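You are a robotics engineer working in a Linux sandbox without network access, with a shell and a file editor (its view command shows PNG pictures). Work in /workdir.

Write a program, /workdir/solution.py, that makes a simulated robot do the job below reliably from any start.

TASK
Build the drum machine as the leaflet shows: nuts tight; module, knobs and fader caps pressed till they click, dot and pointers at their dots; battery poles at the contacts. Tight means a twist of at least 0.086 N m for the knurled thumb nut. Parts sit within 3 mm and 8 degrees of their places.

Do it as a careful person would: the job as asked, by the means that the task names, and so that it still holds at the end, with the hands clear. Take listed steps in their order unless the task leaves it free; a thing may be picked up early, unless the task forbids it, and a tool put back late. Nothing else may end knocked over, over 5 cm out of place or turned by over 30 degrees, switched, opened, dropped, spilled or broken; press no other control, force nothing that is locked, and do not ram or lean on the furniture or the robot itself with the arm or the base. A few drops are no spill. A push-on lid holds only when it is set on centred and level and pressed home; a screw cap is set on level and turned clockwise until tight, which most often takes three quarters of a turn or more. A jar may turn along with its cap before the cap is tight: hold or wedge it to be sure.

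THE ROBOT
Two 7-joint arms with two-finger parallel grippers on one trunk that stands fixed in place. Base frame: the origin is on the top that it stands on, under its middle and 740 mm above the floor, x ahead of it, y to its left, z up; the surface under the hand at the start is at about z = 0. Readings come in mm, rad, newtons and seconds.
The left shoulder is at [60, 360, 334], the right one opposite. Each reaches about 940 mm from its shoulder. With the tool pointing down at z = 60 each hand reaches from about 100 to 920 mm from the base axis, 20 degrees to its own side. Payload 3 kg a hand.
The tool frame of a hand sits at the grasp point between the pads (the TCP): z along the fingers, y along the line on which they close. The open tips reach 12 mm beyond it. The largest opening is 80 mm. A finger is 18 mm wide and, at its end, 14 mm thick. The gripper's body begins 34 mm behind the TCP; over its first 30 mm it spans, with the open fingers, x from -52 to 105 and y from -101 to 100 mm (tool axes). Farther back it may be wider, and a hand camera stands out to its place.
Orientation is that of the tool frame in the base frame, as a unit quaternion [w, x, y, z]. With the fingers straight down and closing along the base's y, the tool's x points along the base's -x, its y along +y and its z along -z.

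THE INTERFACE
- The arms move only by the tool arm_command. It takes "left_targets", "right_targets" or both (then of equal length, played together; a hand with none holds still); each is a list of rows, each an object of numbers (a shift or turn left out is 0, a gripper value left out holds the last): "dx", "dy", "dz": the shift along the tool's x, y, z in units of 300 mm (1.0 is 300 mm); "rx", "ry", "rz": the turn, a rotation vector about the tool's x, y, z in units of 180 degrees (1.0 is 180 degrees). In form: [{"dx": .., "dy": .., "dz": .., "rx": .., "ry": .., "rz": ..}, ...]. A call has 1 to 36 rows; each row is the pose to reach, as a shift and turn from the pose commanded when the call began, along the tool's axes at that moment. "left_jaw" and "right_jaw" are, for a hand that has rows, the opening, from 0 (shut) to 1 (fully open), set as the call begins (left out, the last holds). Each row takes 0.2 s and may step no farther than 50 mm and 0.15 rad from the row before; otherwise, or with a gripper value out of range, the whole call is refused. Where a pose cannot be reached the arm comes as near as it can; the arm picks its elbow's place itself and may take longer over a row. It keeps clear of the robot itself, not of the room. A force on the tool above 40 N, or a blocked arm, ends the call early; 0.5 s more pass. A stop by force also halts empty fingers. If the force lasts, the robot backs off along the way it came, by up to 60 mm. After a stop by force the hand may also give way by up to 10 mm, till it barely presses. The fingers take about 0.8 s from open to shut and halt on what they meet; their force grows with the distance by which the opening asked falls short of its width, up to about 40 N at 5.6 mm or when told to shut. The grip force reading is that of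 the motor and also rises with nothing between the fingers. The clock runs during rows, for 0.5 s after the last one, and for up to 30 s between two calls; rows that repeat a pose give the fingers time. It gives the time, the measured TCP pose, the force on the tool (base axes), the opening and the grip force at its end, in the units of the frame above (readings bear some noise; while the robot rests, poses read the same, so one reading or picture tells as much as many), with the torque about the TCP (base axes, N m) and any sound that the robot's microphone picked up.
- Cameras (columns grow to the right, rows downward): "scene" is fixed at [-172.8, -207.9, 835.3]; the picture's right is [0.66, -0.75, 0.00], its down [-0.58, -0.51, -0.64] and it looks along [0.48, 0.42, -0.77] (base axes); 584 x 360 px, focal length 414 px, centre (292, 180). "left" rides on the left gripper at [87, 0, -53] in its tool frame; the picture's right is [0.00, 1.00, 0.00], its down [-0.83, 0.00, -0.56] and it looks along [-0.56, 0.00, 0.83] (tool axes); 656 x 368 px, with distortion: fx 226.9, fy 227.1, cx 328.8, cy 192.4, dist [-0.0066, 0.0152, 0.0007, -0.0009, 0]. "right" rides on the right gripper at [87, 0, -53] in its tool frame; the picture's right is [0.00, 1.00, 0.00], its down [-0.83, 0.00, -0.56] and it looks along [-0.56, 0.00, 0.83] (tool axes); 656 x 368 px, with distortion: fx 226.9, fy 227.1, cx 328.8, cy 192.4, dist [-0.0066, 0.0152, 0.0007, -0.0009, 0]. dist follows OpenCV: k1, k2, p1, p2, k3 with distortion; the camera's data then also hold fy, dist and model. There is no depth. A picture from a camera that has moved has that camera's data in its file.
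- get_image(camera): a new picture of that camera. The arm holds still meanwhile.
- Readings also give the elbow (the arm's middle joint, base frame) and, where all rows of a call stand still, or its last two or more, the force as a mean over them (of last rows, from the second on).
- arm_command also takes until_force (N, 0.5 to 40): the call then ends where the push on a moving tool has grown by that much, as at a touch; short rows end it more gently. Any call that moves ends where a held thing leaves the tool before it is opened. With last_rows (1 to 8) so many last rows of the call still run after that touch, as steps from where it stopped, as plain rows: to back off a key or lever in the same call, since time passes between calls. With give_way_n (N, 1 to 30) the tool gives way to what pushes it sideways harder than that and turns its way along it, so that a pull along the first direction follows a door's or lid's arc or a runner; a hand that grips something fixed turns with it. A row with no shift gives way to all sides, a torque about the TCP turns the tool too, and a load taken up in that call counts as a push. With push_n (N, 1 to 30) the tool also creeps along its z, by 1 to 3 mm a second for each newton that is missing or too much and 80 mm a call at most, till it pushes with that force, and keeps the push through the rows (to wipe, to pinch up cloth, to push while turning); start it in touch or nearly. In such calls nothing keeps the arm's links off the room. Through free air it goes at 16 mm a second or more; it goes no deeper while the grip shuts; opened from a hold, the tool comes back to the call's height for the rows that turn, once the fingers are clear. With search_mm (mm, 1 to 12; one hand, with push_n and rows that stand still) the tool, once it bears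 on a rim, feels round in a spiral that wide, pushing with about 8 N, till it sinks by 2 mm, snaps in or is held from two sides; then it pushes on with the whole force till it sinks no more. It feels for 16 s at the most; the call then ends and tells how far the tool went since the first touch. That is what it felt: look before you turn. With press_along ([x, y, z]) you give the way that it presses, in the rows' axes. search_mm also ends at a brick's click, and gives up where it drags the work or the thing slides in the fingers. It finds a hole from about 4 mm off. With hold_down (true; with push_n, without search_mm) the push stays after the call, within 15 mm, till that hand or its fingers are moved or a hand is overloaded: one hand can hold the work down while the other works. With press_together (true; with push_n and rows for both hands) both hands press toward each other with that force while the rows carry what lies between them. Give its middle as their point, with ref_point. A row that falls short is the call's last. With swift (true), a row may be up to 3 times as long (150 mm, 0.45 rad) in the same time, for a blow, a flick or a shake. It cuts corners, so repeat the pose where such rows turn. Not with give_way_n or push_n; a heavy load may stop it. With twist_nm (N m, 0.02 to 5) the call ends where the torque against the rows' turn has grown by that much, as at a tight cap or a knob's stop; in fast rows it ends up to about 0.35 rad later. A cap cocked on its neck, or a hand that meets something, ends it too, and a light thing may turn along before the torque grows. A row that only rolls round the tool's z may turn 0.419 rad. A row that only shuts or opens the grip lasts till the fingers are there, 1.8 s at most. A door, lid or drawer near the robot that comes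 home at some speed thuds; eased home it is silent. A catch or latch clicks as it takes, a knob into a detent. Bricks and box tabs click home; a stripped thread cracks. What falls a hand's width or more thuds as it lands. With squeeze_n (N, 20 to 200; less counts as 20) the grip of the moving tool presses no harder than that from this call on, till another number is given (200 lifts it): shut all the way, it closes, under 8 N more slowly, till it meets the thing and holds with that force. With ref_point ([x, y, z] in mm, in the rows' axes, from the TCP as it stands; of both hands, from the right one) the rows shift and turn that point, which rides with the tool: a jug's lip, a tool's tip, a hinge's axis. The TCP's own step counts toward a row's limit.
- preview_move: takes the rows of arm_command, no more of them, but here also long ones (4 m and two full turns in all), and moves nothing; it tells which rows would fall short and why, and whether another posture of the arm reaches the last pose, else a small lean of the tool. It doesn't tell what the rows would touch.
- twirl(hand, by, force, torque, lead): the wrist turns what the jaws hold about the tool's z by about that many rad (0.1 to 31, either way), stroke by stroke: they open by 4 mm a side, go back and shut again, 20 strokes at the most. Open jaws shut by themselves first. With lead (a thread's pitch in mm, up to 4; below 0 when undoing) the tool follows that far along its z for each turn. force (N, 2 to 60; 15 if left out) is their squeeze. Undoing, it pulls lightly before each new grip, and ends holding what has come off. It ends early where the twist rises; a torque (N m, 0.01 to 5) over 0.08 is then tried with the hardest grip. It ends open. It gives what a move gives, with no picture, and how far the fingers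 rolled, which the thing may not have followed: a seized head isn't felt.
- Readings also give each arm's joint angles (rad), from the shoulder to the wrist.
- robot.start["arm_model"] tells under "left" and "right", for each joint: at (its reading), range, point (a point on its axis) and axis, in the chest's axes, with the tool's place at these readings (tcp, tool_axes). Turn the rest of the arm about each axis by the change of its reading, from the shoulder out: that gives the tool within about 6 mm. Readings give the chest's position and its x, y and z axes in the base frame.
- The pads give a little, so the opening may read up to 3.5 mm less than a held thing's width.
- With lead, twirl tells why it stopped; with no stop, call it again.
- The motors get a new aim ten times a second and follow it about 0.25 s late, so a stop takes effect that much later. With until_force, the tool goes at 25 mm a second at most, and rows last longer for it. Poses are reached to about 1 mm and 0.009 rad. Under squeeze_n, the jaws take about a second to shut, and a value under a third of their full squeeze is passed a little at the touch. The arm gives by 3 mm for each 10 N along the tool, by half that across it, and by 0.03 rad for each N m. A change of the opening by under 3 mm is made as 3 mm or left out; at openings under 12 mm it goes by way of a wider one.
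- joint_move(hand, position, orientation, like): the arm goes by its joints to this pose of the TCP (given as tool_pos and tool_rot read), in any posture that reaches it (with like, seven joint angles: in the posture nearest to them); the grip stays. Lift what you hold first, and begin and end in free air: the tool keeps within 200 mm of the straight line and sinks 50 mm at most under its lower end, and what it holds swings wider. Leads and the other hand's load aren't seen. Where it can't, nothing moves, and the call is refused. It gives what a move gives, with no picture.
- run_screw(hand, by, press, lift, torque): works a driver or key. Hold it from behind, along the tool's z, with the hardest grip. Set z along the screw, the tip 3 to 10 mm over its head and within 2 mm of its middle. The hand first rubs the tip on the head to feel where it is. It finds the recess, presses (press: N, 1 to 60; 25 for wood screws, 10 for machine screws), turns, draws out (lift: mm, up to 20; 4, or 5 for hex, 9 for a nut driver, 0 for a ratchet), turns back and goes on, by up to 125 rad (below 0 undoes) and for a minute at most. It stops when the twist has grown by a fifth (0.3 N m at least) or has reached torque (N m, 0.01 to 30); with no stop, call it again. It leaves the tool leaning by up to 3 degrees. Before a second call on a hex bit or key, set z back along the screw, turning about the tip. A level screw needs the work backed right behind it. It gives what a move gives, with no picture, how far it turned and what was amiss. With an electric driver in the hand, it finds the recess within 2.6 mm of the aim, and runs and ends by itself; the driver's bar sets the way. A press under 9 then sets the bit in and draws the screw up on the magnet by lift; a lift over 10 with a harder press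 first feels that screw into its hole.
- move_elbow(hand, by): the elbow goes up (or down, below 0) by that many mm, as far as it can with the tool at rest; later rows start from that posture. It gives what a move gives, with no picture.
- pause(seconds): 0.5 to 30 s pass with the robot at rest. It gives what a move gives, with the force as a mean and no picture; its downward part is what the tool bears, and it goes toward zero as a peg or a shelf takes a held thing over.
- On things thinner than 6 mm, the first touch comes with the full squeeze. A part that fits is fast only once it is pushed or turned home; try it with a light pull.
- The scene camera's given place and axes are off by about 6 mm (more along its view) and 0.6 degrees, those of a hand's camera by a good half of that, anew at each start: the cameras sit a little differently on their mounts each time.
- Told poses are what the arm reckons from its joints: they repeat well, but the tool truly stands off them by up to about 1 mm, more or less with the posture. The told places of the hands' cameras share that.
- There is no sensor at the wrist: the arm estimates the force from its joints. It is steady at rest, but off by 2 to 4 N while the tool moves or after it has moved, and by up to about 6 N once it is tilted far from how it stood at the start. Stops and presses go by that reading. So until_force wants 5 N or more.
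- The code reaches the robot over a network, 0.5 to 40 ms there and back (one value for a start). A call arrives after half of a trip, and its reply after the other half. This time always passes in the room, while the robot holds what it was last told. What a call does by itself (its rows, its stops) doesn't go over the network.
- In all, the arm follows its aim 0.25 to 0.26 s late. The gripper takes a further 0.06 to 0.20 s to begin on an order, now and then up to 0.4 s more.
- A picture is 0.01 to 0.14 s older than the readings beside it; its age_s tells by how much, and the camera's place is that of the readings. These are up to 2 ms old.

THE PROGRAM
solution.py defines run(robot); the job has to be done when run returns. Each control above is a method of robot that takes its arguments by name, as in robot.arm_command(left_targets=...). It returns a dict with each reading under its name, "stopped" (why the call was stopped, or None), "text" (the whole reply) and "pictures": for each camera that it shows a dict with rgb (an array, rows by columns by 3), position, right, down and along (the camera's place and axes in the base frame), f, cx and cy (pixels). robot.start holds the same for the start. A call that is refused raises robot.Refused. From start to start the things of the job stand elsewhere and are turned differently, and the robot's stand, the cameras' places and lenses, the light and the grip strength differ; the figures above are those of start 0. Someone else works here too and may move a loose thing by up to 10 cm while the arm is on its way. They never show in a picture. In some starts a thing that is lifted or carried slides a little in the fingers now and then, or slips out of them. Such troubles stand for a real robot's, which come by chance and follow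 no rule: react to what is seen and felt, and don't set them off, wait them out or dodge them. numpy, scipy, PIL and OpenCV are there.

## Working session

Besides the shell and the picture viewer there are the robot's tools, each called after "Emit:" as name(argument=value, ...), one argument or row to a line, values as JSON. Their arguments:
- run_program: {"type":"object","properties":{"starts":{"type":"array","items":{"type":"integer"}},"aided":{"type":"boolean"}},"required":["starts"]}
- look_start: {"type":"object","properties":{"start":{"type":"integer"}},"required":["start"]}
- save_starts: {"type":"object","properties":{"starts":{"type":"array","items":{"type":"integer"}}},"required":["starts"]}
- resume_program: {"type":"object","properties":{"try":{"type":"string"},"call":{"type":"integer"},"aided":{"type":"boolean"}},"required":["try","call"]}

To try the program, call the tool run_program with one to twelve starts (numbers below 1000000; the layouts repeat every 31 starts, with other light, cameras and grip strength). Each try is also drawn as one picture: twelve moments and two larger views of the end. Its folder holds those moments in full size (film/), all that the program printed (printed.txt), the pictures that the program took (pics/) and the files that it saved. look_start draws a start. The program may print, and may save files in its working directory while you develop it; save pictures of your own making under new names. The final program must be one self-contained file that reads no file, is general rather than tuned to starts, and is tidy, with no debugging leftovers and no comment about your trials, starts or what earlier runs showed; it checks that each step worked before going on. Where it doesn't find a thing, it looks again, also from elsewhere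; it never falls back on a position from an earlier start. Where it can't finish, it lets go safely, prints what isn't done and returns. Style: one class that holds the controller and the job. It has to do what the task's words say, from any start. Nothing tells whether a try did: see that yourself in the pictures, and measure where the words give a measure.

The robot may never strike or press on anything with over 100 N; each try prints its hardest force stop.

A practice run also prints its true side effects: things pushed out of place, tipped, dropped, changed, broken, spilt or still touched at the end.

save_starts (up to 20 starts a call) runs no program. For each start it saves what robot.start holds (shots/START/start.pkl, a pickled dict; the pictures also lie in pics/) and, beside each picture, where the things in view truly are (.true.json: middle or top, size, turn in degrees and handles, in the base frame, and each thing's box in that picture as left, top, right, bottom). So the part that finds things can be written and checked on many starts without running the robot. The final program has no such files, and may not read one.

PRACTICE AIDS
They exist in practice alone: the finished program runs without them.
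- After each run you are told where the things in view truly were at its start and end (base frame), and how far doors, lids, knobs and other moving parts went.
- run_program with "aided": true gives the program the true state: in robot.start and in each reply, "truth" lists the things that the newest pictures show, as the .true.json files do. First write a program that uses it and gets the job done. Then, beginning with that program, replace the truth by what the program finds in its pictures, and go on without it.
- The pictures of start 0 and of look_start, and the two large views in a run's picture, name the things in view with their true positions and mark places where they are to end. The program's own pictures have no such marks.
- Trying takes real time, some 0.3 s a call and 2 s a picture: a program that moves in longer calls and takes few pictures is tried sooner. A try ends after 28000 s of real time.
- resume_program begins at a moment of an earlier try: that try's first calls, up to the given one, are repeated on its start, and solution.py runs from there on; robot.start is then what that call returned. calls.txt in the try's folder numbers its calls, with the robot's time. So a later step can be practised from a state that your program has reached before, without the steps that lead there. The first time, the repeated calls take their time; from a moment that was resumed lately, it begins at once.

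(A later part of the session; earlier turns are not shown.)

```bash
cd /workdir && cat build.sh && wc -l src/*.py && cat dev/full.py && cat src/00_head.py
```

```text
#!/bin/bash
# ./build.sh            -> final solution.py ; ./build.sh dev/x.py -> practice build with logging
cd /workdir
if [ -z "$1" ]; then cat src/[0-9]*.py > solution.py; else cat src/[0-9]*.py dev/base.py "$@" > solution.py; fi
cat src/[0-9]*.py > tmp/core.py
python3 -m py_compile solution.py && wc -l solution.py
   181 src/00_head.py
    69 src/10_geom.py
    80 src/20_kin.py
    75 src/25_room.py
    69 src/30_motion.py
   236 src/35_travel.py
   166 src/40_vision.py
    61 src/45_case.py
   232 src/48_find.py
    84 src/50_survey.py
   200 src/55_plan.py
   168 src/60_watch.py
   194 src/65_handle.py
   153 src/68_stray.py
   211 src/70_job.py
     3 src/99_run.py
  2182 total


class E(X):
    MAXTROUBLE = 36

    def _fit(self, shots, pose, freedoms, reaches, mount=None, **k):
        f = super()._fit(shots, pose, freedoms, reaches, mount, **k)
        if mount is not None: self.log('CAL', len(shots), self.show(f.pose), f.mount, f.matched, round(f.share, 2))
        elif not self.quiet: self.log('    fit', len(shots), len(freedoms), self.show(f.pose), 'd', self._between(pose, f.pose), f.matched, round(f.share, 2))
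        return f
    quiet = False
    troubles = 0

    def _find_large(self, kind, views):
        self.quiet = True
        try: r = super()._find_large(kind, views)
        finally: self.quiet = False
        self.log('FOUND', kind, r and (self.show(r.pose), r.score))
        return r

    def _survey(self):
        self.tag = 'survey'
        super()._survey()
        self.logtruth('case')
        pickle.dump(dict(mount=self.mount, case=self.case, loose=self.loose, solid=self.solid, distances=self.distances.astype(np.float16), wall=self.wall, table_tint=self.table_tint), open('world.pkl', 'wb'))
        self.log('LOOSE', len(self.loose), [(p.kind, p.colour, round(float(p.score), 1)) for p in self.loose if p.score < 1.5 or p.colour == 'black'])

    def _snap(self, camera):
        v = super()._snap(camera)
        k = self.pics[-1]; k.case = self.case and self.case.pose.copy(); k.done = len(self.done); k.placed = bool(self.placed)
        k.held = self.held.get(camera) and (self.held[camera].thing.kind, self.held[camera].pose.copy())
        k.loose = [(p.kind, p.colour, p.pose.copy()) for p in self.loose]
        return v

    def guard(self, name, f, *a):
        try:
            return f(*a)
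        except self.Trouble as e:
            self.log('TROUBLE', name, e, '@', [l.name for l in traceback.extract_tb(e.__traceback__)][2:]); self.troubles += 1
            if self.troubles > self.MAXTROUBLE: raise RuntimeError('too many troubles')
            raise

    def _attempt(self):
        step = self._undone()[0]
        self.log(f'STEP {len(self.done)} {step.kind} {step.colour} t{self.state["clock"]:.0f} real {time.time() - self.t0:.0f} call {self.ncall}')
        self.guard('attempt', super()._attempt)

    def _recover(self):
        self.tag = 'recover'
        if self.lost:
            self.log('SLIP', self.lost.thing.kind, 'from', self.lost.thing.pose[:2, 3], 'at', self._tool(self.lost.hand)[:3, 3])
            kind = self.lost.thing.kind
            self.guard('recover', super()._recover); self.logtruth(kind)
        else:
            self.guard('recover', super()._recover)

    def _update(self, view):
        before = [(p, p.pose.copy()) for p in self.loose]
        super()._update(view)
        for p, pose in before:
            if not any(p is o for o in self.loose): self.log('GONE', p.kind, p.colour, pose[:2, 3])
            elif np.abs(pose - p.pose).max() > 6: self.log('MOVED', p.kind, p.colour, pose[:2, 3], p.pose[:2, 3])
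        for p in self.loose:
            if not any(p is o for o, _ in before): self.log('NEW', p.kind, p.colour, p.pose[:2, 3], round(p.score, 2))

    def _hover(self, pick):
        self.tag = 'hover ' + pick.part.kind
        self.log('  HOVER', pick.hand, self.show(pick.part.pose), 'grip', self.show(pick.grip), 'w', round(pick.opening), 'cost', round(pick.cost, 1))
        return super()._hover(pick)

    def _regrip(self, step):
        self.tag = 'regrip ' + step.kind; self.log('REGRIP')
        return super()._regrip(step)

    def _search(self, sort, first=()):
        self.tag = 'search'; self.log('SEARCH', sort, first)
        return super()._search(sort, first)

    def _examine(self, part):
        self.tag = 'examine ' + part.kind
        t = time.process_time(); r = super()._examine(part)
        self.log('EXAMINED', r, part.kind, self._middle(part), 'up', part.pose[2, :3], 'astray', part.astray, 'cpu', round(time.process_time() - t, 1))
        self.near(part)
        return r

    def near(self, part):
        for t in self.truth or []:
            if part.kind in t['name'] and np.hypot(*(self._middle(part)[:2] - t['centre'][:2])) < 40:
                self.log('    TRUTH', t['name'], t['centre'], t['yaw'], t['tilt'], t['foot_top_z'])

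    def _pick_up(self, pick):
        if pick.part.astray: self.log('  STRAYPICK', pick.hand, self.show(pick.part.pose @ pick.grip), pick.pinch.lean, pick.pinch.end, round(pick.opening, 1), round(pick.cost, 1))
        return super()._pick_up(pick)

    def _point(self, hand):
        self.tag = 'point knob'
        super()._point(hand); self.log('  POINTED', self.show(self._in_case(hand)))

    def _check_hold(self, view):
        before = self.held[view.camera].pose
        r = super()._check_hold(view)
        self.log('  HOLD', self.held[view.camera].thing.kind, self._between(view.tool @ before, view.tool @ self.held[view.camera].pose), r)
        return r

    def _on_seat(self, view, step):
        p = super()._on_seat(view, step)
        self.log('  ONSEAT', step.kind, None if p is None else self._between(self._seat(step), p))
        return p

    def _grasp(self, pick):
        self.tag = 'grasp ' + pick.part.kind
        super()._grasp(pick)
        self.log('  HELD', self.show(np.linalg.inv(self.held[pick.hand].pose)))

    def _deliver(self, hand, step):
        self.tag = 'seat ' + step.kind
        return super()._deliver(hand, step)

    def _set_down(self, hand, spots):
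        self.tag = 'setdown'; self.log('RELAY', hand, self.held[hand].thing.kind)
        return super()._set_down(hand, spots)

    def _align(self, hand, pose):
        super()._align(hand, pose); self.log('  ALIGNED', self._between(self._tool(hand), pose))

    def _insert(self, hand, step, grip):
        try: super()._insert(hand, step, grip)
        finally:
            if self.held[hand]: self.log('  INSERTED', step.kind, 'foot-rest', round(self._in_case(hand)[2, 3] - HANDLING[step.kind].rest, 1), 'off', self._between(self._seat(step) @ grip, self._tool(hand)))

    def _verify(self, hand, step):
        self.tag = 'verify ' + step.kind
        try: super()._verify(hand, step)
        finally:
            seat = self._seat(step)[:2, 3]
            for t in self.truth or []:
                if 'case' in t['name'] or np.hypot(*(seat - t['centre'][:2])) < 15 and step.kind in t['name']:
                    self.log('    TRUTH', t['name'], t['centre'], t['yaw'], t['tilt'], t['foot_top_z'])


JOB = E
"""Builds the drum machine kit with two arms, from their cameras and force readings alone.

Lengths are in mm, joint angles in rad and yaws in degrees. A pose is a 4x4 matrix in the base
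frame. The case's frame lies on the table under its middle, with x along the row of knobs and y
toward them; a part's frame lies under its middle and is parallel to the case's once it is fitted.
"""
from contextlib import contextmanager, suppress
from itertools import product
from types import SimpleNamespace

import cv2
import numpy as np
from scipy import ndimage
from scipy.optimize import least_squares
from scipy.sparse.csgraph import shortest_path
from scipy.spatial.transform import Rotation

HANDS = ("left", "right")
POINTING_DOWN = np.diag([-1.0, 1.0, -1.0, 1.0])
ON_TABLE = np.eye(6)[[0, 1, 5]]     # the twists that a standing thing can make
TIP = 12.0          # finger tips beyond the tool's origin
FINGER = 14.0       # thickness of a finger at its end
FULL_OPENING = 80.0
CAMERA = np.array([87.0, 0.0, -53.0])
GAMMA = 2.2         # of the pictures
SURVEY_HEIGHT = 440.0
SURVEY_SPOTS = {"left": [(230, 650), (440, 640), (650, 520), (650, 190), (400, 270), (170, 160)],
                "right": [(170, -140), (390, -60), (650, -120), (650, -430), (440, -400), (270, -520)]}

ROOM_GAP = 2.5      # least room to other things where a hand works
WAY_GAP = 15.0      # and on its way there
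ROBOT_GAP = 20.0    # least room to the robot's own body, to begin with
SWING_GAP = 55.0    # and what a move by the joints needs
SLACK = 1.5         # by which a move that has been planned may get tighter before it is given up
GRIP_ROOM = 6.0     # between each open finger and the part that it is to take
CARRY_HEIGHT = 75.0     # of a carried part's foot: over all of the kit
LOW_CARRY_HEIGHT = 62.0     # close to its own shoulder, a hand cannot lift higher
SURE = 0.45         # the share of a model's edges that a picture has to show
UPRIGHT = 0.72      # and that of a small part's top, if it stands the right way up
FLIP = 8.0          # the cost of a posture with the wrist turned over; an easy one costs about 1
ATTEMPTS = 30       # at each step of the job

# The arm stretched upright, from the shoulder: elbow, wrist from the elbow, tool from the wrist.
UPPER_ARM = np.array([82.5, 0.0, 316.0])
FOREARM = np.array([-82.5, 0.0, 384.0])
WRIST = np.array([-88.0, 0.0, 207.0])

# Spheres that cover an arm and its hand, as (link, x, y, z, radius). Link 2 is placed from the
# shoulder, 3 from the elbow, 4 and 5 from the wrist and 6 is the tool's frame.
ARM_SPHERES = np.array(
    [(0, 0, y, 0, 58) for y in (-62, 62)] + [(2, 0, 0, z, 60) for z in (110, 210)]
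    + [(2, 82, y, 316, 58) for y in (-50, 50)] + [(3, -82, 0, z, 58) for z in (80, 150)]
    + [(4, 0, 55, -120, 42), (4, 0, 62, -10, 52), (5, 0, 0, 0, 52)]
    + [(6, 0, 0, -240, 48), (6, 0, 0, -185, 48), (6, 0, 0, -130, 53)] + [(6, 0, y, -66, 32) for y in (-72, -36, 0, 36, 72)]
    + [(6, 0, y, z, 16) for y in (-87, 87) for z in (-48, -85)]
    + [(6, -42, y, z, 15) for y in (-10, 10) for z in (-55, -75)] + [(6, 55, 0, -70, 20), (6, 92, 0, -66, 21)], float)
HAND_SPHERES = ARM_SPHERES[ARM_SPHERES[:, 0] == 6, 1:]
# Those of a shut finger, as (x, y, z, radius) in the tool's frame.
FINGER_SPHERES = np.array([(-4, 7, 5, 7.5), (4, 7, 5, 7.5), (0, 9, -7, 10), (0, 14, -22, 14)], float)
# The camera's post between the arms.
POST_SPHERES = np.array([(0, 0, 0, 53), (0, 0, 40, 46)]
                        + [(x, y, 91, 16) for x in range(-123, 58, 18) for y in (-14, 14)]
                        + [(-0.255 * z, 0, 100 + z, 22) for z in range(0, 900, 30)], float)

# The map of the room: its corner, cell size and extent, and the heights at which it is carved.
MAP_CORNER = np.array([-100.0, -1000.0])
MAP_CELL = 5.0
MAP_SHAPE = (200, 420)
MAP_LEVELS = np.r_[0:130:10, 140:300:20].astype(float)
LEAFLET_LEAN = 27.0

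# The kit, in the case's frame.
SWITCHES = [(x, y) for y in (-18.0, -64.0) for x in (-43.0, 0.0, 43.0)]
STUDS = [(-92.0, 75.0), (92.0, -75.0), (92.0, 75.0), (-92.0, -75.0)]
SHAFTS = [(x, 68.0) for x in (-54.0, -18.0, 18.0, 54.0)]
STEMS = [(-87.0, -13.0), (87.0, 12.0)]
SOCKET = (46.0, 29.0)
HOLDER = (-33.3, 29.0)
HANDLE = (0.0, 29.0)

# The job in the leaflet's order: each part's kind and colour, and where its foot is to be.
STEPS = [SimpleNamespace(kind=kind, colour=colour, seat=(*place, height)) for kind, colours, places, height in [
    ("module", ["purple"], [SOCKET], 17.2),
    ("battery", ["orange"], [HOLDER], 18.0),
    ("pad", ["blue", "yellow", "red", "red", "blue", "yellow"], SWITCHES, 28.0),
    ("plate", ["cream"], [(0.0, 0.0)], 36.0),
    ("nut", ["yellow"] * 4, STUDS, 39.0),
    ("knob", ["black", "teal", "black", "teal"], SHAFTS, 40.0),
    ("cap", ["orange"] * 2, STEMS, 40.0)] for colour, place in zip(colours, places)]

# How the parts are handled. tips: height of the finger tips over the foot. grips: yaws of the tool
# on the part. turn: degrees by which the part may sit turned. entry, rest: height of the foot where
# the part meets its seat, and where it is let go or pressed. push: newtons that make it click.
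# free: by how much the jaws open to let go of it.
HANDLING = {kind: SimpleNamespace(tips=tips, grips=grips, turn=turn, entry=entry, rest=rest, push=push, free=free)
            for kind, tips, grips, turn, entry, rest, push, free in [
                ("module", 7.5, (0, 180), 360, 24.0, 18.2, 24, 5.0),
                ("battery", 10.0, (0, 180), 360, 28.0, 18.0, 0, 3.8),
                ("pad", 11.0, (0, 90, 180, 270), 90, 36.0, 33.5, 0, 5.0),
                ("plate", 5.5, (0, 180), 360, 52.0, 36.0, 0, 8.0),
                ("nut", 3.0, range(0, 360, 30), 30, 47.0, 43.5, 0, 9.0),
                ("knob", 5.0, (35, 50, 130, 145, 215, 230, 310, 325), 360, 52.0, 41.3, 24, 6.0),
                ("cap", 3.0, (0, 90, 180, 270), 180, 49.0, 40.9, 14, 8.0)]}
FREE_RUN = 2400.0       # degrees that a nut may run down its stud before it bears
NUT_TORQUE = 0.13       # N m, half as much again as a tight nut needs
PITCH = 0.8

LEANS = (-34, -27, -20, -12, 0, 15, 30, 48)   # of the tool, to take a part that is hard to get at or to tip one over

# Solids as (length, width, foot, top, x, y, radius of the edges); a width of 0 makes a cylinder.
# Of the case, only the cheeks are fitted to pictures; "works" is all of it, for the fingers.
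SOLIDS = {
    "pad": [(30.0, 30.0, 0.0, 17.6, 0, 0, 1.5), (34.0, 34.0, 0.0, 2.5, 0, 0, 0.3)],
    "nut": [(17.4, 0, 0.0, 12.0, 0, 0, 1.0)],
    "knob": [(18.3, 0, 0.0, 16.8, 0, 0, 1.0)],
    "cap": [(20.0, 13.0, 0.0, 14.0, 0, 0, 1.0)],
    "module": [(39.7, 17.6, 5.5, 15.1, 0, 0, 0.7)],
    "battery": [(45.6, 25.6, 0.0, 17.1, 2.6, 0, 2.0)],
    "plate": [(207.7, 179.9, 0.0, 3.1, 0, 0, 0.0), (55.8, 17.8, 3.1, 17.7, *HANDLE, 0.0)],
    "case": [(11.6, 185.5, 0.0, 38.7, x, 0, 1.5) for x in (-111.2, 111.2)],
    "works": [(length, width, 0.0, top, x, y, 0.0) for length, width, top, places in [
        (234, 186, 13, [(0, 0)]), (12, 186, 39, [(-111, 0), (111, 0)]), (234, 6, 36, [(0, -90), (0, 90)]),
        (131, 88, 28, [(0, -43.5)]), (16, 16, 31, SWITCHES), (56, 33, 25, [HOLDER]), (38, 18, 22, [SOCKET]),
        (10, 72, 33, [(-87, 0), (87, 0)]), (3, 6, 49, STEMS), (15, 0, 31, SHAFTS), (6, 0, 52, SHAFTS),
        (7, 0, 47, STUDS)] for x, y in places],
}
# Colours beside the table's own, as (least hue, greatest hue, least saturation); see _tint.
COLOURS = {"red": (-12, 14, 0.7), "orange": (-55, 10, 0.3), "yellow": (-88, -51, 0.27), "blue": (95, 135, 0.35),
           "teal": (140, 181, 0.22), "purple": (45, 80, 0.33), "cream": (5, 55, 0.1)}
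SHADOW_CAST = np.array([0.33, -0.94])   # the way in which the table's red and blue shift in shadows
# The small parts: how many there are of each, and by how many degrees each can turn and look the same.
STOCK = {("module", "purple"): 1, ("battery", "orange"): 1, ("pad", "red"): 2, ("pad", "blue"): 2,
         ("pad", "yellow"): 2, ("nut", "yellow"): 4, ("knob", "black"): 2, ("knob", "teal"): 2, ("cap", "orange"): 2}
SYMMETRY = {"pad": 90, "cap": 180, "module": 180, "battery": 180, "nut": 0, "knob": 0}
# The marks on the parts' tops, as (length, width, x, y, z), with the colour channel that shows
# each best and whether it is brighter (1) or darker (-1) there than the part.
MARKS = {kind: SimpleNamespace(shape=shape, channel=channel, sign=sign) for kind, shape, channel, sign in [
    ("module", (7.8, 0, -13.35, 0.0, 15.1), 1, 1),
    ("battery", (10.5, 25.0, -14.15, 0.0, 17.1), 0, -1),
    ("nut", (5.0, 0, 0.0, 0.0, 12.0), 0, -1),
    ("knob", (2.8, 10.0, 0.0, 5.0, 17.2), 0, 1),
    ("cap", (18.4, 2.0, 0.0, 0.0, 14.1), 2, 1)]}
BATTERY_LENGTH = 48.4   # with its poles
# The case with all that it may come to hold.
BULK = {"case": [(234.0, 186.0, 0.0, 39.0, 0, 0, 0.0), (202.0, 168.0, 39.0, 54.0, 0, 0, 0.0),
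                 (127.0, 19.0, 54.0, 57.0, 0, 68.0, 0.0)]}


class DrumMachineBuilder:
    """The controller of the two arms and the assembly job."""

    class Trouble(Exception):
        """A step did not work out."""

    def __init__(self, robot):
        self.robot = robot
        self.state = robot.start
        self.arms = {hand: self._read_arm(hand) for hand in HANDS}
        self.aim = {hand: self._tool(hand) for hand in HANDS}
        self.mount = {camera: np.zeros(6) for camera in (*HANDS, "scene")}
        self.held = dict.fromkeys(HANDS)
        self.lost = None
        self.barred = []
        self.leeway = 0.0
        self.berth = ROBOT_GAP
        self.gauged = None
        self.parked = set()
        self.clicked = False
        self.placed = None
        self.shaken = False
        self.run = 0.0
        self.misgivings = 0
        self.table_tint = {}
        self.case = None
        self.loose = []
        self.steps = list(STEPS)
        self.done = []
        self.wall = 700.0
        self.solid = np.ones((len(MAP_LEVELS), *MAP_SHAPE), bool)
        self.distances = np.zeros(self.solid.shape, np.float32)
```

```bash
cd /workdir && cat src/48_find.py src/50_survey.py
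```

```text
    # ------------------------------------------------------------------ finding things

    def _tint(self, view):
        """Adds to a view how its pixels differ from the table: in red, in blue and in brightness.

        The three are logarithms, and the first two, taken against green, give hue and saturation.
        """
        if hasattr(view, "tint"):
            return view
        logs = np.log(view.rgb + 6)
        tint = np.dstack([logs[..., 0] - logs[..., 1], logs[..., 2] - logs[..., 1], logs.mean(2)])
        if view.camera not in self.table_tint:
            counts, reds, blues = np.histogram2d(tint[..., 0].ravel(), tint[..., 1].ravel(), 40,
                                                 [(-0.35, 0.02), (-0.6, -0.1)])
            red, blue = np.unravel_index(ndimage.gaussian_filter(counts, 1.5).argmax(), counts.shape)
            like = np.hypot(tint[..., 0] - reds[red], tint[..., 1] - blues[blue]) < 0.07
            self.table_tint[view.camera] = np.median(tint[like], 0)
        view.tint = tint = tint - self.table_tint[view.camera]
        view.fingers = self._finger_mask(view)
        like = np.hypot(tint[..., 0], tint[..., 1]) < 0.09
        if like.mean() > 0.1:
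            tint[..., 2] -= np.median(tint[like, 2])
        cast = np.minimum(tint[..., :2] @ SHADOW_CAST, -0.24 * tint[..., 2]).clip(0, 0.3)
        tint[..., :2] -= cast[..., None] * SHADOW_CAST
        view.saturation = np.hypot(tint[..., 0], tint[..., 1])
        view.hue = np.degrees(np.arctan2(np.maximum(tint[..., 1], -0.9), tint[..., 0]))
        view.table = (view.saturation < 0.09) & (np.abs(tint[..., 2] + 0.3) < 0.95) & ~view.fingers
        view.table = cv2.medianBlur(view.table.astype(np.uint8), 3) > 0
        return view

    def _coloured(self, view, colour):
        if colour == "black":
            grey = (view.saturation < 0.3) & ~view.table & ~view.fingers
            return ndimage.binary_dilation(grey & (view.tint[..., 2] < -0.2), iterations=3, mask=grey)
        low, high, least = COLOURS[colour]
        mask = ((view.hue - low) % 360 < high - low) & (view.saturation > least) & ~view.fingers
        if colour == "cream":
            return mask & (view.saturation < 0.35) & (view.tint[..., 2] > 0.1)
        return mask & ~self._coloured(view, "red") if colour == "orange" else mask

    def _blobs(self, view, colour, shown=True, filled=0.6):
        """The patches of a colour, each with its convex outline and the share of table around it."""
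        size = int(np.clip(2 * view.focal[0] / view.centre[2], 1, 4))
        kernel = cv2.getStructuringElement(cv2.MORPH_ELLIPSE, (2 * size + 1,) * 2)
        mask = cv2.morphologyEx((self._coloured(view, colour) & shown).astype(np.uint8), cv2.MORPH_CLOSE, kernel)
        mask = cv2.morphologyEx(mask, cv2.MORPH_OPEN, cv2.getStructuringElement(cv2.MORPH_CROSS, (3, 3)))
        for contour in cv2.findContours(mask, cv2.RETR_LIST, cv2.CHAIN_APPROX_SIMPLE)[0]:
            hull = cv2.convexHull(contour)[:, 0].astype(np.float32)
            area = cv2.contourArea(hull)
            if area > 14 and -cv2.contourArea(contour, oriented=True) > filled * area:
                moments = cv2.moments(hull)
                middle = np.array([moments["m10"], moments["m01"]]) / moments["m00"]
                rim = self._along(np.c_[hull - middle, np.zeros(len(hull))], 2.0)[:, :2]
                rim += rim / np.linalg.norm(rim, axis=1, keepdims=True) * (2.5 + size)
                free = self._lookup(view.table, middle + rim, False).mean()
                yield SimpleNamespace(hull=hull, area=area, middle=middle, free=free)

    def _match(self, view, blob, kind, level=0.0):
        """The pose in which a part that stands at some level covers a patch best, and how well."""
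        corners = self._corners(*SOLIDS[kind])
        inside = corners.mean(0)
        place = self._backproject(view, blob.middle, level + inside[2])
        best = 0.0, None
        for yaw in range(0, SYMMETRY[kind] or 1, 6):
            pose = self._pose(yaw=yaw)
            pose[:3, 3] = place - pose[:3, :3] @ inside
            hull = cv2.convexHull(self._project(view, self._apply(pose, corners)).astype(np.float32))
            area = cv2.contourArea(hull)
            if not 0.35 < blob.area / max(area, 1) < 2.2:
                break
            common = cv2.intersectConvexConvex(hull, blob.hull)[0]
            best = max(best, (common / (area + blob.area - common), pose), key=lambda pair: pair[0])
        return best

    def _sightings(self, view, sorts=STOCK):
        """The small parts that a view shows on the table."""
        self._tint(view)
        held = self.held.get(view.camera)
        load = self._hulls(held.thing.kind, view.tool @ held.pose) if held else []
        covered = self._paint(view, self._hulls("case", self.case.pose, BULK) + load)
        found = []
        for colour in sorted({colour for _, colour in sorts}):
            for blob in self._blobs(view, colour):
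                if self._lookup(covered, blob.middle, False):
                    continue
                for kind in [kind for kind, own in sorts if own == colour and blob.free > 0.3]:
                    cover, pose = self._match(view, blob, kind)
                    if cover > 0.45:
                        found.append(SimpleNamespace(kind=kind, colour=colour, pose=pose, view=view,
                                                     score=cover * min(1.0, 0.3 + blob.free)))
        return found

    def _parts_in(self, views, sorts=STOCK):
        """The small parts that several views agree on, the surest first."""
        sightings = sorted((seen for view in views for seen in self._sightings(view, sorts)),
                           key=lambda seen: -seen.score)
        parts = []
        while sightings:
            part = sightings[0]
            same = [seen for seen in sightings if self._sort(seen) == self._sort(part) and self._apart(seen, part) < 16]
            sightings = [seen for seen in sightings if not any(seen is other for other in same)]
            weights = [seen.score * (seen.view.centre[2] / np.linalg.norm(seen.view.centre - seen.pose[:3, 3])) ** 4
                       for seen in same]
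            place = np.average([seen.pose[:3, 3] for seen in same], 0, weights)
            part = self._thing(*self._sort(part), same[np.argmax(weights)].pose.copy(), sum(seen.score for seen in same))
            part.pose[:3, 3], part.likeness = place, same[0].score
            for view in views:
                pixel = self._project(view, place + [0, 0, 8])
                if not any(seen.view is view for seen in same) and not self._lookup(view.fingers, pixel, True):
                    part.score -= 0.6 if self._lookup(view.table, pixel, False) else 0.2
            parts.append(part)
        kept = []
        for part in sorted(parts, key=lambda part: -part.score * part.likeness ** 3 - (part.kind == "battery")):
            if part.score > 0.3 and all(self._distance(other, part.pose[:3, 3]) > 6 for other in kept):
                kept.append(part)
        return kept

    @staticmethod
    def _thing(kind, colour, pose, score=1.0):
        """A thing of the kit.

        doubts counts the close looks that did not bear it out. It is astray if it does not stand
        upright on the table, and axis is what it was last tipped about.
        """
        return SimpleNamespace(kind=kind, colour=colour, pose=pose, score=score, measured=False, doubts=0,
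                               astray=False, axis=np.zeros(3))

    @staticmethod
    def _sort(part):
        return part.kind, part.colour

    @staticmethod
    def _apart(one, other):
        return np.linalg.norm(one.pose[:2, 3] - other.pose[:2, 3])

    def _grid(self, height):
        """The middles of the map's cells, at a height."""
        cells = np.moveaxis(np.indices(MAP_SHAPE), 0, -1) * MAP_CELL + MAP_CORNER
        return np.dstack([cells, np.full(MAP_SHAPE, height)])

    def _rectangles(self, views, length, width, height, count):
        """The poses in which a rectangle at some height best fills a gap in the table that views show."""
        grid = self._grid(height)
        pixels = [self._project(self._tint(view), grid) for view in views]
        table = np.sum([self._lookup(view.table, at, False) for view, at in zip(views, pixels)], 0)
        seen = np.sum([~self._lookup(view.fingers, at, True) for view, at in zip(views, pixels)], 0)
        filled = np.maximum((seen - 3 * table) / np.maximum(seen, 1), -1).astype(np.float32)
        around = np.moveaxis(np.indices((71, 71)) - 35, 0, -1) * MAP_CELL
        yaws = np.arange(0, 180, 3)
        scores = []
        for yaw in yaws:
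            out = (np.abs(around @ self._pose(yaw=yaw)[:2, :2]) - [length / 2, width / 2]).max(2)
            kernel = np.where(out < -20, 0.15, np.clip(-out / 5, -1, 1) * (out < 15)).astype(np.float32)
            scores.append(cv2.filter2D(filled, -1, kernel / np.abs(kernel).sum()))
        best = np.max(scores, 0)
        peaks = np.argwhere((best == ndimage.maximum_filter(best, 9)) & (best > 0.3))
        peaks = sorted(map(tuple, peaks), key=lambda cell: -best[cell])[:count]
        return [self._pose(*grid[cell][:2], 0.0, yaws[np.argmax(scores, 0)[cell]]) for cell in peaks]

    def _find_large(self, kind, views):
        """The empty case or the loose plate: the best fit among the gaps of its size, or None."""
        length, width, height = (234.0, 186.0, 30.0) if kind == "case" else (208.0, 180.0, 3.0)
        fits = []
        for guess in self._rectangles(views, length, width, height, 6):
            showing = sorted(views, key=lambda view: -self._showing(view, guess))[:2]
            for view in showing:
                shots = self._case_shots(view) if kind == "case" else self._part_shots(view, kind)
                fits += [self._fit(shots, guess @ self._pose(yaw=yaw), ON_TABLE, (7, 5, 3, 2, 2)) for yaw in (0, 180)]
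        best = max(fits, key=lambda fit: fit.share * fit.matched, default=None)
        return self._thing(kind, "cream", best.pose, best.share) if best and best.share > 0.55 else None

    def _showing(self, view, pose):
        """How much of a large thing a view shows, and how squarely."""
        points = self._apply(pose, [(x, y, 20) for x in range(-100, 101, 40) for y in range(-80, 81, 40)])
        shown = ~self._lookup(self._tint(view).fingers, self._project(view, points), True)
        return shown.mean() ** 2 * view.centre[2] / np.linalg.norm(view.centre - pose[:3, 3])

    def _carve(self, views):
        """Takes out of the map all that lies on or above the lines of sight to the bare table."""
        for view in views:
            patches = ndimage.label(ndimage.binary_erosion(self._tint(view).table, np.ones((3, 3))))[0]
            bare = (patches > 0) & (np.bincount(patches.ravel())[patches] > 2500)
            cells = np.argwhere(self.solid)
            points = np.c_[cells[:, 1:] * MAP_CELL + MAP_CORNER, MAP_LEVELS[cells[:, 0]]]
            passed = self._lookup(bare, self._project(view, points), False) & (points[:, 2] < view.centre[2] - 30)
            self.solid[tuple(cells[passed].T)] = False
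            self.solid = np.logical_and.accumulate(self.solid)
        ground = self._grid(0.0)
        depths = np.flatnonzero((~self.solid[0]).sum(1) >= 12)
        self.wall = max(self.wall, ground[depths.max(initial=0), 0, 0])
        own = ground[..., 0] < 60
        for arm in self.arms.values():
            own |= np.linalg.norm(ground[..., :2] - arm.shoulder[:2], axis=2) < 100
        self.solid[:, own | (np.linalg.norm(ground, axis=2) < 90)] = False
        self._unmap(self._things())
        self._slope_leaflets(ground[..., 0])
        self._unmap([])

    def _unmap(self, things):
        """Takes things of the kit out of the map, and works out the distances to what is left in it."""
        ground = self._grid(0.0)
        for thing in things:
            small = thing.kind in SYMMETRY
            covered = self._distance(thing, ground) < (14 if small else 22)
            footprint = self._distance(thing, ground + [0, 0, 8]) < 3
            patches = ndimage.label(self.solid[0])[0]
            own = np.isin(patches, patches[footprint]) & self.solid[0]
            if small and (self._distance(thing, ground[own]) < 25).all():
                covered &= ~self.solid[0]
                covered |= own
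            elif small and self.solid[MAP_LEVELS == 30][0][covered].sum() > footprint.sum():
                covered &= ~self.solid[MAP_LEVELS == 70][0]
            self.solid[:, covered] = False
        for level, solid in zip(self.distances, self.solid):
            level[:] = (cv2.distanceTransform((~solid).astype(np.uint8), cv2.DIST_L2, 5) - 0.5) * MAP_CELL

    def _mapped(self, part):
        """The height of what the map holds at a part's place."""
        row, column = np.clip(np.round((part.pose[:2, 3] - MAP_CORNER) / MAP_CELL).astype(int), 0, np.array(MAP_SHAPE) - 1)
        return MAP_LEVELS[self.solid[:, row, column]].max(initial=0)

    def _slope_leaflets(self, depth):
        """Cuts the map back to the leaning faces of the leaflets, known by their long, straight feet."""
        before_wall = self.solid[0, depth[:, 0] < self.wall - 45]
        fronts = depth[np.maximum(len(before_wall) - np.logical_and.accumulate(before_wall[::-1]).sum(0), 0), 0]
        places, counts = np.unique(fronts[(fronts > 300) & (fronts < self.wall - 100)], return_counts=True)
        if counts.max(initial=0) > 20:
            foot = places[counts.argmax()]
            along = ndimage.binary_closing(np.abs(fronts - foot) <= 15, np.ones(12))
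            along = ndimage.binary_opening(along, np.ones(30))
            face = (depth - foot + 5) / np.tan(np.radians(LEAFLET_LEAN))
            self.solid[(MAP_LEVELS[:, None, None] > np.maximum(face - 5, 0)) & (depth > foot - 16) & along] = False
    # ------------------------------------------------------------------ survey

    def _rise(self):
        """Takes both hands from where they start to a height that clears all that stands about."""
        for hand in HANDS:
            x, _, z = self.aim[hand][:3, 3]
            self._line(hand, self._shifted(self.aim[hand], x=min(0, 590 - x), z=max(0, 370 - z)), rest=0)

    def _take_over(self, hand, point):
        """Gets the other arm out of the way of work at a point."""
        self._park(self._other(hand), point)

    def _survey(self):
        """Maps the room, finds the kit and calibrates both cameras."""
        self._rise()
        views = []
        for hand in HANDS:
            self._take_over(hand, np.array([320.0, 60.0]))
            views += filter(None, [self._look(hand, x, y) for x, y in SURVEY_SPOTS[hand]])
        self.case = self._find_large("case", views)
        if not self.case:
            raise self.Trouble("the case is not to be seen")
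        self._carve(views)
        for hand in reversed(HANDS):
            self._calibrate(hand, [view for view in views if view.camera == hand])
        self.loose = list(filter(None, [self._find_large("plate", views)]))
        for part in self._parts_in(views):
            if sum(self._sort(part) == self._sort(other) for other in self.loose) < STOCK[self._sort(part)]:
                self.loose.append(part)
        self.solid[:] = True
        self._carve(views)

    def _calibrate(self, hand, views):
        """Finds how a hand's camera sits on its mount, from several sides of the empty case.

        The board is found in each picture by itself first; then one mount has to explain them all.
        """
        def misses(values):
            placed = self._apply(self._twisted(self.case.pose, values[:3] @ ON_TABLE), points)
            return np.concatenate([values[3:] * np.repeat([0.1, 1.0], 3)]
                                  + [(self._project(view, placed, values[3:]) - pixels).ravel() for view, pixels in seen])

        views = [view for view in views if self._showing(view, self.case.pose) > 0.4] + self._circle([hand], self.case.pose, 3)
        shots = [self._case_shots(view)[0] for view in views]
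        ways = list(zip(np.eye(3), (range(-14, 15, 2), range(-14, 15, 2), (-6, 0, 6))))
        fits = [self._fit([shot], self._hunt([shot], self.case.pose, ways), np.eye(6), (5, 3, 2, 2), stiffness=0.1)
                for shot in shots]
        points = self._board_edges()[::8, :3]
        seen = [(view, self._project(view, self._apply(fit.pose, points))) for view, fit in zip(views, fits) if fit.share > 0.65]
        rough = least_squares(misses, np.zeros(9), loss="soft_l1").x
        fit = self._fit(shots, self._twisted(self.case.pose, rough[:3] @ ON_TABLE), ON_TABLE, (3, 2, 2), rough[3:])
        if len(seen) < 3 or fit.share < 0.65:
            raise self.Trouble(f"the {hand} camera's pictures of the case do not agree")
        self.case.pose, self.mount[hand] = fit.pose, fit.mount

    def _circle(self, hands, pose, count):
        """Close pictures of a place on the table, from sides that lie far apart."""
        goals = []
        for hand, yaw, (x, y) in product(hands, range(0, 360, 45), [(0, 0), (70, 0), (-70, 0), (0, 70), (0, -70)]):
            goal = self._reach(hand, [pose @ self._down(x, y, 115, yaw)], near=self._joints(hand),
                               other_joints=self._rest_posture(self._other(hand), pose[:3, 3]))
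            if goal:
                goal.cost += np.hypot(x, y) / 100 + 2 * (hand in self.parked) + max(SWING_GAP - goal.gap, 0) / 4
                goals.append(goal)
        views = []
        for _ in range(min(count + 3, len(goals))):
            goal, *goals = sorted(goals, key=lambda goal: goal.cost)
            with suppress(self.Trouble):
                views.append(self._view_from(goal))
            if len(views) == count:
                break
            for other in goals:
                other.cost += 1.5 * (1 + goal.pose[:3, 0] @ other.pose[:3, 0]) ** 2 + 2 * (other.hand != goal.hand)
        if not views:
            raise self.Trouble("no camera can get close enough")
        return views

    def _view_from(self, goal):
        """Takes a hand to a goal and gives its camera's picture from there, once it is at rest."""
        self._take_over(goal.hand, goal.pose[:3, 3])
        self._travel(goal)
        self._play(goal.hand, [self.aim[goal.hand]])
        return self._snap(goal.hand)
```

```bash
cd /workdir && cat src/70_job.py src/99_run.py
```

```text
    # ------------------------------------------------------------------ the job

    def _fetch(self, step):
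        """Takes up a part for a step, in a grip that can bring it to its seat; gives the hand."""
        sort = self._sort(step)
        for _ in range(16):
            if all(part.doubts for part in self._of_sort(sort, self.loose)):
                self._search(sort)
            parts = self._of_sort(sort, self.loose)
            if not parts:
                raise self.Trouble(f"no {step.colour} {step.kind} is to be seen")
            parts = [part for part in parts if part.doubts == min(other.doubts for other in parts)]
            strays = [part for part in parts if part.astray or self._aloft(part)]
            if strays:
                self._right(strays[0])
                continue
            seatings = {hand: self._seatings(hand, step) for hand in HANDS}
            if not any(seatings.values()):
                self._relent()
                raise self.Trouble(f"neither hand reaches the {step.kind}'s seat")
            plan = self._plan(parts, step, seatings)
            if not plan or plan.cost > FLIP:
                plan = self._cheapest([plan, self._relay_plan(parts, step, seatings)])
            if not plan:
                self._look_closer(parts)
                raise self.Trouble(f"neither hand can bring the {step.kind} to its seat")
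            hand = plan.pick.hand
            if step.kind == "plate" and plan.spot is None and self.gauged != hand:
                self._review(hand)
                self.gauged = hand if self._gauge(plan.seating, step) else None
            elif self._hover(plan.pick):
                self._pick_up(plan.pick)
                if plan.spot is None:
                    return hand
                held = self.held[hand]
                held.chances = 0
                self._set_down(hand, [plan.spot @ self._pose(yaw=turn) for turn in (0, self._yaw(plan.pick.grip @ held.pose))])
        raise self.Trouble(f"the {step.kind} is not where it is seen")

    def _gauge(self, seating, step):
        """Measures the case with an empty hand from over a seat; gives the picture if the hand is still over it."""
        view = self._view_from(seating)
        return self._track_case(view) and self._close_by(seating.hand, self._seat(step) @ seating.grip) and view

    def _review(self, hand):
        """After a mishap, makes sure that the parts which lie loose in the case are still in their seats."""
        steps = [step for step in self.done if self.shaken and not HANDLING[step.kind].push]
        for view in self._circle([hand], self.case.pose, 3) if steps else []:
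            if self._track_case(view):
                steps = [step for step in steps if not self._sits(view, step)]
        self.shaken = False
        self.done = [step for step in self.done if step not in steps]
        if steps:
            raise self.Trouble(f"the {steps[0].kind} is out of its seat")

    def _deliver(self, hand, step):
        """Brings the part in a hand over its seat; gives the tool's pose on the part as it is to sit.

        The plate hides the case from the camera, so for it the case has to be gauged beforehand.
        """
        held = self.held[hand]
        held.chances -= 1
        for _ in range(4):
            ready = held.chances >= 0 and (self.gauged == hand if step.kind == "plate" else not held.thing.astray)
            seating = ready and self._cheapest(self._seatings(hand, step))
            if not seating:
                self._put_aside(hand)
                raise self.Trouble(f"the {step.kind} has to be taken anew")
            turn = seating.grip @ held.pose
            view = self._view_from(seating)
            if step.kind != "pad":
                self._check_hold(view)
            grip = turn @ np.linalg.inv(held.pose)
            if step.kind == "plate" or self._track_case(view, self._hulls(step.kind, view.tool @ held.pose)):
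                if self._close_by(hand, self._seat(step) @ grip):
                    return grip
        raise self.Trouble(f"the {step.kind} does not come over its seat")

    def _regrip(self, step):
        """Takes hold again of a part that was left on its seat; gives the hand."""
        seating = self._cheapest(seating for hand in HANDS for seating in self._seatings(hand, step))
        view = seating and self._gauge(seating, step)
        if not view:
            self._relent()
            raise self.Trouble(f"no hand comes over the {step.kind}")
        pose = self._on_seat(view, step)
        if pose is None:
            self.placed, self.lost = None, SimpleNamespace(thing=step, hand=seating.hand)
            raise self.Trouble(f"the {step.kind} has left its seat")
        vars(seating).update(part=self._thing(*self._sort(step), pose),
                             opening=self._span(step.kind, seating.grip) + HANDLING[step.kind].free)
        self._grasp(seating)
        return seating.hand

    def _relent(self):
        """Lets the hands come closer to things, and in the end try again what has failed."""
        self.leeway = min(self.leeway + 2, 6)
        self.berth -= 4
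        if self.berth < ROBOT_GAP - 8:
            self.berth, self.barred = ROBOT_GAP, []

    def _misgive(self, reason):
        """Has a part's last work done again; if that changes nothing, says so and leaves it be."""
        self.misgivings += 1
        if self.misgivings <= 2:
            raise self.Trouble(reason)
        print(f"Not sure: {reason}.")

    def _sits(self, view, step):
        pose = self._on_seat(view, step)
        miss = np.full(6, np.inf) if pose is None else self._between(self._seat(step), pose)
        return np.linalg.norm(miss[:3]) < 4 and abs(miss[5]) < 8

    def _verify(self, hand, step):
        """Checks in a picture, and if that leaves doubt from other sides, that a step's part sits as it should."""
        def shown(view):
            return (step.kind == "plate" or self._track_case(view)) and self._sits(view, step)

        if not shown(self._snap(hand)) and not all(map(shown, self._circle([hand], self._pose(*self._seat(step)[:2, 3]), 2))):
            self._misgive(f"the {step.kind} does not sit right")

    def _arrange(self):
        """Puts those pads first that a hand can hardly set in without a finger on the next seat in the row."""
        def rank(step):
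            costs = [seating.cost for hand in HANDS if step.kind == "pad" for seating in self._seatings(hand, step)
                     if abs(seating.grip[0, 1]) < 0.5]
            return list(HANDLING).index(step.kind), -max(min(costs, default=np.inf), FLIP / 2)

        self.steps.sort(key=rank)

    def _undone(self):
        return [step for step in self.steps if step not in self.done]

    def _attempt(self):
        """Does what is left of the next step."""
        step = self._undone()[0]
        way = HANDLING[step.kind]
        hand = next((hand for hand in HANDS if self.held[hand]), None)
        if self.placed:
            hand = self._regrip(step)
            if not way.push and step.kind != "nut":
                self.placed = None
                self._draw_up(hand)
        if not self.placed:
            hand = hand or self._fetch(step)
            self._insert(hand, step, self._deliver(hand, step))
            self.placed = step
        if step.kind == "knob" and not self.clicked:
            self._point(hand)
        if way.push:
            self._press(hand, step)
        if step.kind == "nut":
            with self._trying(hand, self._raised(self.aim[hand], CARRY_HEIGHT - way.rest)):
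                self._screw(hand, step)
        self._let_go(hand, way.free)
        self._verify(hand, step)
        self.done.append(step)

    def _recover(self):
        """Gets the hands up and free after some trouble, and looks for what has slipped out of them."""
        self.gauged = None
        for hand in HANDS:
            if self._tool(hand)[2, 3] < CARRY_HEIGHT and (self.placed or not self.held[hand]):
                self.aim[hand] = self._tool(hand)
                self._let_go(hand, 5.0)
            self._draw_up(hand)
            with suppress(self.Trouble):
                self._back_off(hand)
        lost, self.lost = self.lost, None
        if lost and not self.placed:
            self._search(self._sort(lost.thing), [(lost.hand, *self._tool(lost.hand)[:2, 3], 300.0)])

    def _complete(self, action):
        """Tries something till it works, and recovers in between."""
        for attempt in range(ATTEMPTS):
            try:
                if attempt:
                    self._recover()
                return action()
            except self.Trouble:
                if attempt == ATTEMPTS - 1:
                    raise

    def _withdraw(self):
        """Sets down what is still held and takes the hands up and away."""
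        for hand in HANDS:
            if self.held[hand] and self.placed:
                self._let_go(hand, 5.0)
            self._draw_up(hand)
            if self.held[hand]:
                self._put_aside(hand)
            if self.case:
                self._park(hand, self.case.pose[:3, 3])

    def build(self):
        """Does the whole job, or as much of it as it can."""
        try:
            self._complete(self._survey)
            self._arrange()
            while self._undone():
                self._complete(self._attempt)
                self.barred, self.leeway, self.berth = [], 0.0, ROBOT_GAP
                self.placed, self.misgivings = None, 0
        except self.Trouble as trouble:
            print(f"Stopped: {trouble}.")
            print("Not done:", ", ".join(f"{step.colour} {step.kind}" for step in self._undone()))
        try:
            self._withdraw()
        except self.Trouble as trouble:
            print(f"The hands could not be taken away: {trouble}.")

def run(robot):
    DrumMachineBuilder(robot).build()
```

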